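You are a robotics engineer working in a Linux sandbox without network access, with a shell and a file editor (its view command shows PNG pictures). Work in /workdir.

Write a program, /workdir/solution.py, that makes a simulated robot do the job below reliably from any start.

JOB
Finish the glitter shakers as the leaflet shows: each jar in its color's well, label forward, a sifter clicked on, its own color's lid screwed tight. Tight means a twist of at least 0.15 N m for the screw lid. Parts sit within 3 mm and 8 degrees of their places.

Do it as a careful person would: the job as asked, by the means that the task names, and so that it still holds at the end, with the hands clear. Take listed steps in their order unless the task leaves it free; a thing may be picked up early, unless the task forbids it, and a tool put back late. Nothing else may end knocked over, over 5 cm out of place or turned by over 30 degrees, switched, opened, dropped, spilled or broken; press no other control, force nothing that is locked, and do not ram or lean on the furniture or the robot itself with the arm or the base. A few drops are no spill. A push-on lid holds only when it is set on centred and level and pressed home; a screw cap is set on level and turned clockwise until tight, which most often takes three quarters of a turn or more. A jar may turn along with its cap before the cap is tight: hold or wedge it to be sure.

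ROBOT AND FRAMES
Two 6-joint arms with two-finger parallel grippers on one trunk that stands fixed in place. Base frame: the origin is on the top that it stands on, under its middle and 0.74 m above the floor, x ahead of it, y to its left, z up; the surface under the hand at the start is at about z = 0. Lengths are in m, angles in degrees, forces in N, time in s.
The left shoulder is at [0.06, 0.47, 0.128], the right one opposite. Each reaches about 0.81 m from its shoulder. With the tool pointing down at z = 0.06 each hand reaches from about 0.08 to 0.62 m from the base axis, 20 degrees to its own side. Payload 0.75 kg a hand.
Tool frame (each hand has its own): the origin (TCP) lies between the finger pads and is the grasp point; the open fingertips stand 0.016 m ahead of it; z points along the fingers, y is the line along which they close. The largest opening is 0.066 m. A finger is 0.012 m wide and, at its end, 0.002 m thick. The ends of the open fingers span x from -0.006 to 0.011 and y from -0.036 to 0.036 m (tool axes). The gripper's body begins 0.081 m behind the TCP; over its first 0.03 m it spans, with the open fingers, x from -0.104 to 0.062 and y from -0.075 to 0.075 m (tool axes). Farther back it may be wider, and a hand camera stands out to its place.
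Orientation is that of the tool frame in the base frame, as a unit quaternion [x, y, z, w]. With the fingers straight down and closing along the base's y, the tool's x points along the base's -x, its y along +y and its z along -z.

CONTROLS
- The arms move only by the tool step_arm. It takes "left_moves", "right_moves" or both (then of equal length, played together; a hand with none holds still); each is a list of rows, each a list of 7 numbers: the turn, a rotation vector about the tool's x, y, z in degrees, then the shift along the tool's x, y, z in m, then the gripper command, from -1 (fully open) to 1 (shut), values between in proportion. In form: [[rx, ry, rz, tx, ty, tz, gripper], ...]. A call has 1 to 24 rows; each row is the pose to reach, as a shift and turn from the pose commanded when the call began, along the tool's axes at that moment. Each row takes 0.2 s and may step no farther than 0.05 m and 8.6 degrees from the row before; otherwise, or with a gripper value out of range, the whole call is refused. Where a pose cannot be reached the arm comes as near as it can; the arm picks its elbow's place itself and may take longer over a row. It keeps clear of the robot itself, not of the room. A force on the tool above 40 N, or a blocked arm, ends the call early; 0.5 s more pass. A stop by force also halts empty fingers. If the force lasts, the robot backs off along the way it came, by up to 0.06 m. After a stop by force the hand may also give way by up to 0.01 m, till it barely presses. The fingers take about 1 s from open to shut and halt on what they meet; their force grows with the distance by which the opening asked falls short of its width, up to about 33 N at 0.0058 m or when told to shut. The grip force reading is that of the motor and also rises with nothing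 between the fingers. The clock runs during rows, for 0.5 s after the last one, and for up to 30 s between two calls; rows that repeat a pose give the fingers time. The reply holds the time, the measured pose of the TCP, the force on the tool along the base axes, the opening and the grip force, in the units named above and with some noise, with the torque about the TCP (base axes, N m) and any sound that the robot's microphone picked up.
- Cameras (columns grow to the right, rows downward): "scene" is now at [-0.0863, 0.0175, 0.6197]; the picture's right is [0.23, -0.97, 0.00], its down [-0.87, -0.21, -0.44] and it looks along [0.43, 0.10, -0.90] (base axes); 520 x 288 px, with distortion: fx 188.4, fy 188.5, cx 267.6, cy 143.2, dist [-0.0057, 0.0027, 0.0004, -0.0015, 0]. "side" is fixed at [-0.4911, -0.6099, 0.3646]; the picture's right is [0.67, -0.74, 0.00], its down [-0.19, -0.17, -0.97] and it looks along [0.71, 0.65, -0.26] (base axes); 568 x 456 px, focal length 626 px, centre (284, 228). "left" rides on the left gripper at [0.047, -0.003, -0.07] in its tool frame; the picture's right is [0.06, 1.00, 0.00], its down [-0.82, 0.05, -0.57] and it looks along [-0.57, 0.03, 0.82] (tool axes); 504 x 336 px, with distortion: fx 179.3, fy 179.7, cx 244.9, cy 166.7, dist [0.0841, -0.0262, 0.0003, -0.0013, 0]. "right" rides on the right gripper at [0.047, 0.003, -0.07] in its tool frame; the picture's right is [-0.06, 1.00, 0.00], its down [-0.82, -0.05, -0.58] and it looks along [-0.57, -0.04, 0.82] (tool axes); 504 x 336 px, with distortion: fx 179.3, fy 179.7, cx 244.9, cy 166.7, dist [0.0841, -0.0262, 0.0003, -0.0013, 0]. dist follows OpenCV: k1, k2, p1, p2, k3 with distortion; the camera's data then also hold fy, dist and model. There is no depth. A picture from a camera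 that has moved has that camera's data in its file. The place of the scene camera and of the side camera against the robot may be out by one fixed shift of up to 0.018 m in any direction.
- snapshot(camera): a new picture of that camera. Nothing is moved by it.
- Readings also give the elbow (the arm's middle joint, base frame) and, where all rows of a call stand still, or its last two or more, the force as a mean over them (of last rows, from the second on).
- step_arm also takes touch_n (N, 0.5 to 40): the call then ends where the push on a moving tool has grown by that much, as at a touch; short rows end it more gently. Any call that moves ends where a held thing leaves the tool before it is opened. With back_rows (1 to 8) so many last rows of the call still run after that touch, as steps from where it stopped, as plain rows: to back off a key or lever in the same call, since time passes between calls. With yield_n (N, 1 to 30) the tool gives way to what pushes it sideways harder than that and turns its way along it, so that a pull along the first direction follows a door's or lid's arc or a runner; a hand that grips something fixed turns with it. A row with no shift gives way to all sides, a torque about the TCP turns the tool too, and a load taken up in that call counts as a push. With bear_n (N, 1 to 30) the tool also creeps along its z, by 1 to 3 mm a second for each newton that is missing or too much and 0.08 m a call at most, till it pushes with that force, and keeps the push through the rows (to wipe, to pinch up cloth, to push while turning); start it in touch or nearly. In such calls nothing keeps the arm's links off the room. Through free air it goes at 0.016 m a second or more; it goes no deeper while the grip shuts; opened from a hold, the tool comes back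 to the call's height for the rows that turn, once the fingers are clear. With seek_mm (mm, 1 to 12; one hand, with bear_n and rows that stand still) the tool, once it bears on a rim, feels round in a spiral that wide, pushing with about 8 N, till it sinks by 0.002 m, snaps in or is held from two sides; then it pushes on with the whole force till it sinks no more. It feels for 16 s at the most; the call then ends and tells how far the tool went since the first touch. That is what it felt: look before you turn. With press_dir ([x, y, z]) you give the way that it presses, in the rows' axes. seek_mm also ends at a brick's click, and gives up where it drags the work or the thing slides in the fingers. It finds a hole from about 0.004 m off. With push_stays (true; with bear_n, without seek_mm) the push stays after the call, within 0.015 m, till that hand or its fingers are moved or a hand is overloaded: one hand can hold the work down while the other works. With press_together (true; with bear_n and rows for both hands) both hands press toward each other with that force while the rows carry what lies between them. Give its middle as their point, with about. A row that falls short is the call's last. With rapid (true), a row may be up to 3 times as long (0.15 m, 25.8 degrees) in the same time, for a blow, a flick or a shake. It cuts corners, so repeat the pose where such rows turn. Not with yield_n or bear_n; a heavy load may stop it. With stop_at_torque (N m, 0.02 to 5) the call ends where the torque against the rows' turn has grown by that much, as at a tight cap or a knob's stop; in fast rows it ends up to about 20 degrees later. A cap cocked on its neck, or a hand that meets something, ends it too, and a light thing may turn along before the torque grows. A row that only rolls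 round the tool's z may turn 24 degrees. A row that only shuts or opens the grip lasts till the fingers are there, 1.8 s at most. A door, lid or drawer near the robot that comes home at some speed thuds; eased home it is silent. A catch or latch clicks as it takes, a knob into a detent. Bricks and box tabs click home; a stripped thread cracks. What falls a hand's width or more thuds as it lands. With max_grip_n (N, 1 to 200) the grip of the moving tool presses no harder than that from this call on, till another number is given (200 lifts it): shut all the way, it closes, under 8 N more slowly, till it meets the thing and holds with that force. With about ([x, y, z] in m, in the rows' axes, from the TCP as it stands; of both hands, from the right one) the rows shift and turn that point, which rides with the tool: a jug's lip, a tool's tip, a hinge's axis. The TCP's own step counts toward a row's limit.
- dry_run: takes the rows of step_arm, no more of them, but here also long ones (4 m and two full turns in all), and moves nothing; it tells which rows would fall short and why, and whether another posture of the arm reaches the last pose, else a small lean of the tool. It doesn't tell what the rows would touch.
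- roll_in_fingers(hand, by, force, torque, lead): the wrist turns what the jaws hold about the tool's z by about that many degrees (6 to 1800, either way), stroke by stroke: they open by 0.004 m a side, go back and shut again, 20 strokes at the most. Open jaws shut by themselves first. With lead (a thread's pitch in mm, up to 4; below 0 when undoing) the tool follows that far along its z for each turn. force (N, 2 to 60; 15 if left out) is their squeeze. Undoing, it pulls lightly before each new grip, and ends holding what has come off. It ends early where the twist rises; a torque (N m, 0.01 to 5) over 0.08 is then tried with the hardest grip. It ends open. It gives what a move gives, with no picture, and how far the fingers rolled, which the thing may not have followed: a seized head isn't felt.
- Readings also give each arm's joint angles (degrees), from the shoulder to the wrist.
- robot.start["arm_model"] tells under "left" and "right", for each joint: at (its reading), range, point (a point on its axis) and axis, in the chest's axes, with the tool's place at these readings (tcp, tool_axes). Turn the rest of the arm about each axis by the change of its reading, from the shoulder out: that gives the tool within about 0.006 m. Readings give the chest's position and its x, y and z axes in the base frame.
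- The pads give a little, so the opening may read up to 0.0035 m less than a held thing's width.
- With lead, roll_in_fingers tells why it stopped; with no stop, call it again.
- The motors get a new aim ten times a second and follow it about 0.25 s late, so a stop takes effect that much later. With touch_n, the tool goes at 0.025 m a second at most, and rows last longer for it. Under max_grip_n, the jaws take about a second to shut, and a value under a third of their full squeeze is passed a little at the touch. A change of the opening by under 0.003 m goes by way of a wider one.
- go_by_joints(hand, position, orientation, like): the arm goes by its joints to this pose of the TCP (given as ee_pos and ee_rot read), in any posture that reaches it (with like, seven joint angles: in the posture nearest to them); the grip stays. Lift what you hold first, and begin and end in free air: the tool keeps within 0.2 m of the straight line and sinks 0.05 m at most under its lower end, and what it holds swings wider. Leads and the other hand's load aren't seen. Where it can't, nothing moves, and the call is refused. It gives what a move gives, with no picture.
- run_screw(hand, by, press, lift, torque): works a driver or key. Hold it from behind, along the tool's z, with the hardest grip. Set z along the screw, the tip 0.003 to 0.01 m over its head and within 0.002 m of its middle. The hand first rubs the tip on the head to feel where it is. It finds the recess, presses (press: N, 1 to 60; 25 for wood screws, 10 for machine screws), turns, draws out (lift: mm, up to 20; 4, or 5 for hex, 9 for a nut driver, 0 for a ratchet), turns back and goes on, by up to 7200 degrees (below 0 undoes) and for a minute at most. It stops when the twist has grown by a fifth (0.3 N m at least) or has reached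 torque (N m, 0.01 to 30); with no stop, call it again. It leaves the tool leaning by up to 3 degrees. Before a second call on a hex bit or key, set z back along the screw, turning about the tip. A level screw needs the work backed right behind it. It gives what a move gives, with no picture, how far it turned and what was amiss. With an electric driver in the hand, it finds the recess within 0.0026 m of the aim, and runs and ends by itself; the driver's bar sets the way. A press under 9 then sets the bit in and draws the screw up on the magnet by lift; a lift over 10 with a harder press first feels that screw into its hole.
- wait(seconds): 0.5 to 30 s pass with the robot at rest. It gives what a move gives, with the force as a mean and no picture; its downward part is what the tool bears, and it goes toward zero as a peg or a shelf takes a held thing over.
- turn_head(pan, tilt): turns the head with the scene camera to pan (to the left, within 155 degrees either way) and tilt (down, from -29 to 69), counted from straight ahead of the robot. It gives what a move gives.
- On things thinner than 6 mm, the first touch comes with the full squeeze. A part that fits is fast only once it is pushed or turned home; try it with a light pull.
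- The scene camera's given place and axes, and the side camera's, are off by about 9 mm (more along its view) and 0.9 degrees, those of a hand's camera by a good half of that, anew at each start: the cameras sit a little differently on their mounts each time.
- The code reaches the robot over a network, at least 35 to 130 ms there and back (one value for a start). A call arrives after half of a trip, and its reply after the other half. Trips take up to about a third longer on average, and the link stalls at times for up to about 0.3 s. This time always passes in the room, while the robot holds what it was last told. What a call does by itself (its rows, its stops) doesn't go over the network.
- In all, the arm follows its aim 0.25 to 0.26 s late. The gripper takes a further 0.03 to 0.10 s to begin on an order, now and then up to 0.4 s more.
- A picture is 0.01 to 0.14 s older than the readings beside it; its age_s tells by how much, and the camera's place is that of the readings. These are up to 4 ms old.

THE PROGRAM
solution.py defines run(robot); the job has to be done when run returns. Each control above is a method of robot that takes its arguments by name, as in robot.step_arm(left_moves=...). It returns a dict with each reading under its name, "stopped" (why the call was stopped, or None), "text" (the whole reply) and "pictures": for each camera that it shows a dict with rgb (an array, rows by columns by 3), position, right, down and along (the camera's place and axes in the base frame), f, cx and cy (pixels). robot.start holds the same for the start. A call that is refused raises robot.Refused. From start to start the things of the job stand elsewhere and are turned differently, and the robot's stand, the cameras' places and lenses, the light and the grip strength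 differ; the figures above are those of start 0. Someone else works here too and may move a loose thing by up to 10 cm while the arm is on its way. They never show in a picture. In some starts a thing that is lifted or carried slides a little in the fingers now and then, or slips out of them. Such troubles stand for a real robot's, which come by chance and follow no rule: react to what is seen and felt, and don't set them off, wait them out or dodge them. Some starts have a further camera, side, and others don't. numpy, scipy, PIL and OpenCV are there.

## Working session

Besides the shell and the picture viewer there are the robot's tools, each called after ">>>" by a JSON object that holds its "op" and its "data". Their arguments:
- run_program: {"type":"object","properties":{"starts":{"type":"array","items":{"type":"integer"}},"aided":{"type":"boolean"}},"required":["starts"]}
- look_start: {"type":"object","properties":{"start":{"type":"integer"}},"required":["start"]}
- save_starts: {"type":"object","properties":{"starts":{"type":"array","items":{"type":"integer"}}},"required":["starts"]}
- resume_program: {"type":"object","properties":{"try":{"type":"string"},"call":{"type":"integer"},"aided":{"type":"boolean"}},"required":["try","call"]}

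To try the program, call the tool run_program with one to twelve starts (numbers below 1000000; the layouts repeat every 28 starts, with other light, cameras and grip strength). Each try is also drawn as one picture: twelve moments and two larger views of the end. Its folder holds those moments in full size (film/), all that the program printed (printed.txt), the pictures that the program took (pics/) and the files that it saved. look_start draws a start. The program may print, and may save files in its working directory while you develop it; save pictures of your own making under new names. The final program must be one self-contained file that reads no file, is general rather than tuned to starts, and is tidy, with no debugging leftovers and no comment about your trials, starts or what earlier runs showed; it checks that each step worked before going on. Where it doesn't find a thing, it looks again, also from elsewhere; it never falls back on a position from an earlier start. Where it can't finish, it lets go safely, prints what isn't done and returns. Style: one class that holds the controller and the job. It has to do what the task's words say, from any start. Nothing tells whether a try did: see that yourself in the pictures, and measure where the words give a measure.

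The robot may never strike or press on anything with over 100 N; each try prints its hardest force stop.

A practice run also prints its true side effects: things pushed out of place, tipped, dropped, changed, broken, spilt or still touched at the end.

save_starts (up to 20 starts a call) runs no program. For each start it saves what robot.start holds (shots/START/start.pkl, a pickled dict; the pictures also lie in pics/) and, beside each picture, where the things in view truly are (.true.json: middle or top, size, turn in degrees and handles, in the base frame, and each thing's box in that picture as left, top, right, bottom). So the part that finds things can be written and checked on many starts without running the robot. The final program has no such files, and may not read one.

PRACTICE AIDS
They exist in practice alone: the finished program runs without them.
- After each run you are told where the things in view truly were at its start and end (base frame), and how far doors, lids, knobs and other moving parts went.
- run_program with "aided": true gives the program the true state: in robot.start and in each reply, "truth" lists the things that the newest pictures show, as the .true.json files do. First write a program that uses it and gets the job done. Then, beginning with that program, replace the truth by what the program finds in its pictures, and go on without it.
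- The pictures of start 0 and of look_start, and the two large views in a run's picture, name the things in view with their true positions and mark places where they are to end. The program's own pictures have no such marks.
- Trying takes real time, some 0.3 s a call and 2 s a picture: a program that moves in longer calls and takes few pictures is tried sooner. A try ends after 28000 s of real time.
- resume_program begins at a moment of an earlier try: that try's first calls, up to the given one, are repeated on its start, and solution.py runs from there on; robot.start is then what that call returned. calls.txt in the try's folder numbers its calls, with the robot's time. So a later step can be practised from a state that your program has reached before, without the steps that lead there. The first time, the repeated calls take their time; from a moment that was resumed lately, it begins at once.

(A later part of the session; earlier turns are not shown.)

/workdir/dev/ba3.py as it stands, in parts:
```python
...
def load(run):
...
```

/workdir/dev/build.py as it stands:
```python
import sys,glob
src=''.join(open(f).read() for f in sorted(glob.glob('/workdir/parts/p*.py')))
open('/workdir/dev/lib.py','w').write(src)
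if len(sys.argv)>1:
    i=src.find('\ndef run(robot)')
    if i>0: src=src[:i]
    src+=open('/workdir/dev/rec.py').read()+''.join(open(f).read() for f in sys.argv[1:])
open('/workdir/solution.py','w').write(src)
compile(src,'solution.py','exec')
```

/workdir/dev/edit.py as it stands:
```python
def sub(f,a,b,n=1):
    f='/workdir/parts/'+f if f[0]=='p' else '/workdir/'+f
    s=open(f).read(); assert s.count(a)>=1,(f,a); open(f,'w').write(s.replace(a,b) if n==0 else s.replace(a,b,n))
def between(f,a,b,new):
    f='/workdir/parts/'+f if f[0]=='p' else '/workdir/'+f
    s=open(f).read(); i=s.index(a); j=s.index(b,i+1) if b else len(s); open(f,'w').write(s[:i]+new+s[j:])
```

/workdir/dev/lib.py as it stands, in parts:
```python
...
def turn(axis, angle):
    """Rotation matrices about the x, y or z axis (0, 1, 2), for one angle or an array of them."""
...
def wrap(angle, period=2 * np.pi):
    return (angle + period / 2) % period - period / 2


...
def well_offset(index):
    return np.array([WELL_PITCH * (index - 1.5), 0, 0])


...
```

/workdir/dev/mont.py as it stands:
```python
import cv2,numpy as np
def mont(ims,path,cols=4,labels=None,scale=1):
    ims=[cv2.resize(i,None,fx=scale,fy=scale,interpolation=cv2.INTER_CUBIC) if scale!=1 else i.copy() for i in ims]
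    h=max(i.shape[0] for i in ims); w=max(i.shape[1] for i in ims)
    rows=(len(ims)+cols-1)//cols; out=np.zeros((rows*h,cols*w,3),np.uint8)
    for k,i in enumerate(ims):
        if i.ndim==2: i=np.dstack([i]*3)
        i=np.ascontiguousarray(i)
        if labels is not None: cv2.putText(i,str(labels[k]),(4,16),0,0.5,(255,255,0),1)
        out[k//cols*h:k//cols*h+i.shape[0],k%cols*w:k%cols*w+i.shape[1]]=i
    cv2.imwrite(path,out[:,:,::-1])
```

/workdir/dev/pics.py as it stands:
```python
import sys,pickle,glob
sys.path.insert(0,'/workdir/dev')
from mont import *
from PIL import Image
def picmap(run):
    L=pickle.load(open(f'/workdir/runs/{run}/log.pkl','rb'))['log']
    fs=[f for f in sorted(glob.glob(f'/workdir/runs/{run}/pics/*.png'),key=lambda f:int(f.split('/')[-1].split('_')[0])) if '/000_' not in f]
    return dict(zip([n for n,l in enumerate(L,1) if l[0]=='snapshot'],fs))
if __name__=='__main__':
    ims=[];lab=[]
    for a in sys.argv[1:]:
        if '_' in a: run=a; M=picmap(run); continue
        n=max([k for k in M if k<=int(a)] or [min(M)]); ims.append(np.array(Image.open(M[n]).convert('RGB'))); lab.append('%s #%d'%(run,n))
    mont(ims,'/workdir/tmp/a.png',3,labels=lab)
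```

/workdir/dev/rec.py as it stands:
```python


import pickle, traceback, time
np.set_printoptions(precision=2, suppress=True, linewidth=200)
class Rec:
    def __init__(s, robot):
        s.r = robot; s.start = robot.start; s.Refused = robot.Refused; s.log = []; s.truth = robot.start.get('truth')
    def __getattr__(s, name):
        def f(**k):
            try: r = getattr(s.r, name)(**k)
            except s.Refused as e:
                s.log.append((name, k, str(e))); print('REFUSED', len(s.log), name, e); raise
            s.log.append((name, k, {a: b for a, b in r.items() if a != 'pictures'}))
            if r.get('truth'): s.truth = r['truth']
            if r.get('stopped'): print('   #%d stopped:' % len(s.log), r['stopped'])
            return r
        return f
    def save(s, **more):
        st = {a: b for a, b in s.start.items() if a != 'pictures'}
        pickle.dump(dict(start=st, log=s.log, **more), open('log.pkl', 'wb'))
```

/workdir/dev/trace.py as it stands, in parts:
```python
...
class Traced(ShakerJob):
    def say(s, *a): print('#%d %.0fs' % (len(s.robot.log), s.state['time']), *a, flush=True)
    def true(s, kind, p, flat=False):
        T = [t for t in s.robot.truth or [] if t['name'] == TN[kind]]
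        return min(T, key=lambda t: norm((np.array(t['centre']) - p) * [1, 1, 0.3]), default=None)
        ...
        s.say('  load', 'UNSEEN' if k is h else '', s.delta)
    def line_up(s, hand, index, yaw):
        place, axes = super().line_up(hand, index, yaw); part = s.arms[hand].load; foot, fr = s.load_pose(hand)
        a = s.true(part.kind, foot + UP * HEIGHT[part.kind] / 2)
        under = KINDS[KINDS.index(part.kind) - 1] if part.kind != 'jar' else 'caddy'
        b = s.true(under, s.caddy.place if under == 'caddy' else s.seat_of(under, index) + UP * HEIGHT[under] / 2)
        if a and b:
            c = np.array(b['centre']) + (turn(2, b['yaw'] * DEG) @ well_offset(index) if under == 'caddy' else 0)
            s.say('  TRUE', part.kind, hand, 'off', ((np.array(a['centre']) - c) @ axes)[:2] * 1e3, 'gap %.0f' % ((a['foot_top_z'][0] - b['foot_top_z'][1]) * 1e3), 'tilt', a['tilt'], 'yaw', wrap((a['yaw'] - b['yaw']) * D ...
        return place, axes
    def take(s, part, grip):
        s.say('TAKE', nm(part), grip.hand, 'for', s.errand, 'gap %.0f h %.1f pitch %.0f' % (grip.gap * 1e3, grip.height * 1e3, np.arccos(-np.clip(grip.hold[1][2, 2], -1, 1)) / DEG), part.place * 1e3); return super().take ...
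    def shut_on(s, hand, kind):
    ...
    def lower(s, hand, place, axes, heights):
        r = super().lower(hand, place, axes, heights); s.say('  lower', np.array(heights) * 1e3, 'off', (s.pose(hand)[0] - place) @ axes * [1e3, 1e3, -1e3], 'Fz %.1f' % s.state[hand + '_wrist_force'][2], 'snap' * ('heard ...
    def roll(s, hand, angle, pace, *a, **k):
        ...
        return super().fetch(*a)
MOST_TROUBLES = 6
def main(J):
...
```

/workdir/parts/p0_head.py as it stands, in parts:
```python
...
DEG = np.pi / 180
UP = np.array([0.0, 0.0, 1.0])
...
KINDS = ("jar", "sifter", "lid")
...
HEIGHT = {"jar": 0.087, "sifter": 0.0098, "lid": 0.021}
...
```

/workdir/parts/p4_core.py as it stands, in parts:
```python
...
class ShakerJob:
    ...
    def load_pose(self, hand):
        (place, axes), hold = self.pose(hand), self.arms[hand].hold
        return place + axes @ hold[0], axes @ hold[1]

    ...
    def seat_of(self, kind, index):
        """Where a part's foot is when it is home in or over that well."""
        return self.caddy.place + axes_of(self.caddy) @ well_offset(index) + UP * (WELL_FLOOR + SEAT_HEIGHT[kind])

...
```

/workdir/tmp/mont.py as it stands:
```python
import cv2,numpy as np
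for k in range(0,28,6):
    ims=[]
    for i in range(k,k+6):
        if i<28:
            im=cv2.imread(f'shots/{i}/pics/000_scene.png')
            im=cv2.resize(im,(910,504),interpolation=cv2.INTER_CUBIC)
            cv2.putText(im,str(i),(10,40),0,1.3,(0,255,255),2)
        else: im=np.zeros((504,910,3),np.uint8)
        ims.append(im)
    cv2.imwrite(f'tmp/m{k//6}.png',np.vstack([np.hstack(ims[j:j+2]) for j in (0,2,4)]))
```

```bash
cd /workdir && export OMP_NUM_THREADS=1; sed -n 51,64p runs/011_start104/out.txt | cut -c1-150; python3 dev/pics.py 011_start104 196 205 210 212 214 216; python3 - <<'EOF'
import pickle,numpy as np
L=pickle.load(open('/workdir/runs/011_start104/log.pkl','rb'))['log']
for n in range(195,208):
    name,k,r=L[n]
    if isinstance(r,str): print(n+1,name,r); continue
    T=r.get('truth') or []
    print(n+1,name,r.get('right_ee_pos'),r.get('right_wrist_force'),r.get('right_torque'),r.get('right_finger_gap'),[(t['name'][:8],t['centre'],t['tilt'],t['yaw']) for t in T if t['name']=='lid tray' or (t['name']=='sifter' and t['centre'][0]<.4)])
EOF
```

```text
#190 250s TAKE sif right for 0 gap 54 h 2.5 pitch 0 [ 219.64 -191.36    4.27]
#196 264s   locate sif True 0.98 [-0.09  0.5  -0.09] z 4.2
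#196 264s   locate tra False None [0. 0. 0.] z -0.1
#196 264s   locate lidgr True 0.99 [0.1  0.31 0.22] z 4.1
#199 267s   lower [12.25  1.  ] off [ 0.29 -0.2   0.91] Fz 0.1 
#202 270s   shut True 34.6 gf 33
#203 271s DELIVER 0
#203 271s STAND sif [195.   0.   0.]
#205 273s   load UNSEEN [0. 0. 0.]
#206 274s   lower [10. -2.] off [-2.94  2.26 17.43] Fz 10.2 
Trying again, as something is in the way of the sifter.
#206 274s TROUBLE something is in the way of the sifter
#216 291s   locate cad True 0.96 [-0.39 -0.7   0.03] z 0.0
#216 291s   locate tra False 0.09 [0. 0. 0.] z -0.1
196 snapshot None None None None [('sifter', [0.154, 0.146, 0.094], 0, -61.0), ('sifter', [0.222, -0.192, 0.01], 1, 0.0), ('lid tray', [0.365, -0.235, 0.005], 0, -90.0)]
197 go_by_joints [0.2194, -0.187, 0.0488] [0.5, -1.1, 1.8] [-0.09, 0.06, -0.03] 0.054 [('sifter', [0.154, 0.146, 0.094], 0, -61.0), ('sifter', [0.222, -0.192, 0.01], 1, 0.0), ('lid tray', [0.365, -0.235, 0.005], 0, -90.0)]
198 go_by_joints [0.2204, -0.1861, 0.0328] [0.7, 0.1, 1.7] [-0.08, 0.07, -0.04] 0.054 [('sifter', [0.154, 0.146, 0.094], 0, -61.0), ('sifter', [0.222, -0.192, 0.01], 1, 0.0), ('lid tray', [0.365, -0.235, 0.005], 0, -90.0)]
199 go_by_joints [0.2202, -0.1865, 0.0216] [0.0, -0.3, 0.1] [-0.08, 0.04, 0.01] 0.054 [('sifter', [0.154, 0.146, 0.094], 0, -61.0), ('sifter', [0.222, -0.192, 0.01], 1, 0.0), ('lid tray', [0.365, -0.235, 0.005], 0, -90.0)]
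200 go_by_joints [0.2197, -0.1866, 0.0211] [1.1, 0.5, 1.1] [-0.04, 0.04, 0.04] 0.054 [('sifter', [0.154, 0.146, 0.094], 0, -61.0), ('sifter', [0.222, -0.192, 0.01], 1, 0.0), ('lid tray', [0.365, -0.235, 0.005], 0, -90.0)]
201 go_by_joints [0.2197, -0.1865, 0.021] [0.1, 0.5, -0.8] [-0.03, 0.03, -0.01] 0.054 [('sifter', [0.154, 0.146, 0.094], 0, -61.0), ('sifter', [0.222, -0.192, 0.01], 1, 0.0), ('lid tray', [0.365, -0.235, 0.005], 0, -90.0)]
202 step_arm [0.2197, -0.1864, 0.0211] [-0.1, 0.6, 0.2] [0.04, -0.01, 0.0] 0.0346 [('sifter', [0.154, 0.146, 0.094], 0, -61.0), ('sifter', [0.221, -0.192, 0.01], 1, 0.0), ('lid tray', [0.365, -0.235, 0.005], 0, -90.0)]
203 step_arm [0.2195, -0.1876, 0.035] [0.0, 0.0, -2.6] [0.1, 0.09, 0.0] 0.0346 [('sifter', [0.154, 0.146, 0.094], 0, -61.0), ('sifter', [0.221, -0.193, 0.024], 3, 1.0), ('lid tray', [0.364, -0.235, 0.013], 3, -90.0)]
204 step_arm [0.1967, 0.0076, 0.0435] [-0.3, 0.9, 1.3] [-0.11, 0.06, -0.03] 0.0344 [('sifter', [0.154, 0.146, 0.094], 0, -61.0), ('sifter', [0.195, 0.001, 0.032], 1, -35.0), ('lid tray', [0.288, -0.117, 0.026], 1, -125.0)]
205 snapshot None None None None [('sifter', [0.154, 0.146, 0.094], 0, -61.0), ('sifter', [0.195, 0.001, 0.032], 1, -35.0), ('lid tray', [0.288, -0.117, 0.026], 1, -125.0)]
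206 go_by_joints [0.196, 0.0082, 0.0342] [-2.4, 0.0, 10.2] [-0.41, -0.62, -0.21] 0.0347 [('sifter', [0.154, 0.146, 0.094], 0, -61.0), ('sifter', [0.195, 0.002, 0.022], 4, -35.0), ('lid tray', [0.288, -0.115, 0.033], 6, -125.0)]
207 wait [0.196, 0.0086, 0.033] [-2.3, 0.4, 9.8] [-0.35, -0.58, -0.17] 0.0346 [('sifter', [0.154, 0.146, 0.094], 0, -61.0), ('sifter', [0.195, 0.002, 0.021], 5, -35.0), ('lid tray', [0.288, -0.115, 0.034], 7, -125.0)]
208 step_arm [0.2014, 0.005, 0.0903] [0.2, 0.2, -3.1] [0.19, 0.04, 0.01] 0.0342 [('sifter', [0.154, 0.146, 0.094], 0, -61.0), ('sifter', [0.2, -0.001, 0.078], 16, -30.0), ('lid tray', [0.302, -0.106, 0.046], 16, -122.0)]
```

```bash
cd /workdir && export OMP_NUM_THREADS=1; cat > /tmp/e2.py <<'EOF'
exec(open('dev/edit.py').read())
between('dev/trace.py','    def line_up(s','    def take(s','''    def line_up(s, hand, index, yaw):
        s.index = index; return super().line_up(hand, index, yaw)
    def offset(s, hand, axes):
        part, index = s.arms[hand].load, s.index; foot, fr = s.load_pose(hand)
        a = s.true(part.kind, foot + UP * HEIGHT[part.kind] / 2)
        under = KINDS[KINDS.index(part.kind) - 1] if part.kind != 'jar' else 'caddy'
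        b = s.true(under, s.caddy.place if under == 'caddy' else s.seat_of(under, index) + UP * HEIGHT[under] / 2)
        if a and b:
            c = np.array(b['centre']) + (turn(2, b['yaw'] * DEG) @ well_offset(index) if under == 'caddy' else 0)
            s.say('  TRUE', part.kind, hand, 'off', ((np.array(a['centre']) - c) @ axes)[:2] * 1e3, 'gap %.0f' % ((a['foot_top_z'][0] - b['foot_top_z'][1]) * 1e3), 'tilt', a['tilt'], 'yaw %.0f' % (wrap((a['yaw'] - b['yaw']) * DEG) / DEG) if under == 'caddy' else '', 'load', s.delta)
''')
sub('dev/trace.py','''        r = super().lower(hand, place, axes, heights);''','''        if list(heights) == [-0.003]: s.offset(hand, axes)
        r = super().lower(hand, place, axes, heights);''')
sub('dev/trace.py','MOST_TROUBLES = 6','MOST_TROUBLES = 8')
EOF
python3 /tmp/e2.py && python3 dev/build.py dev/trace.py
```

```text
(no output)
```

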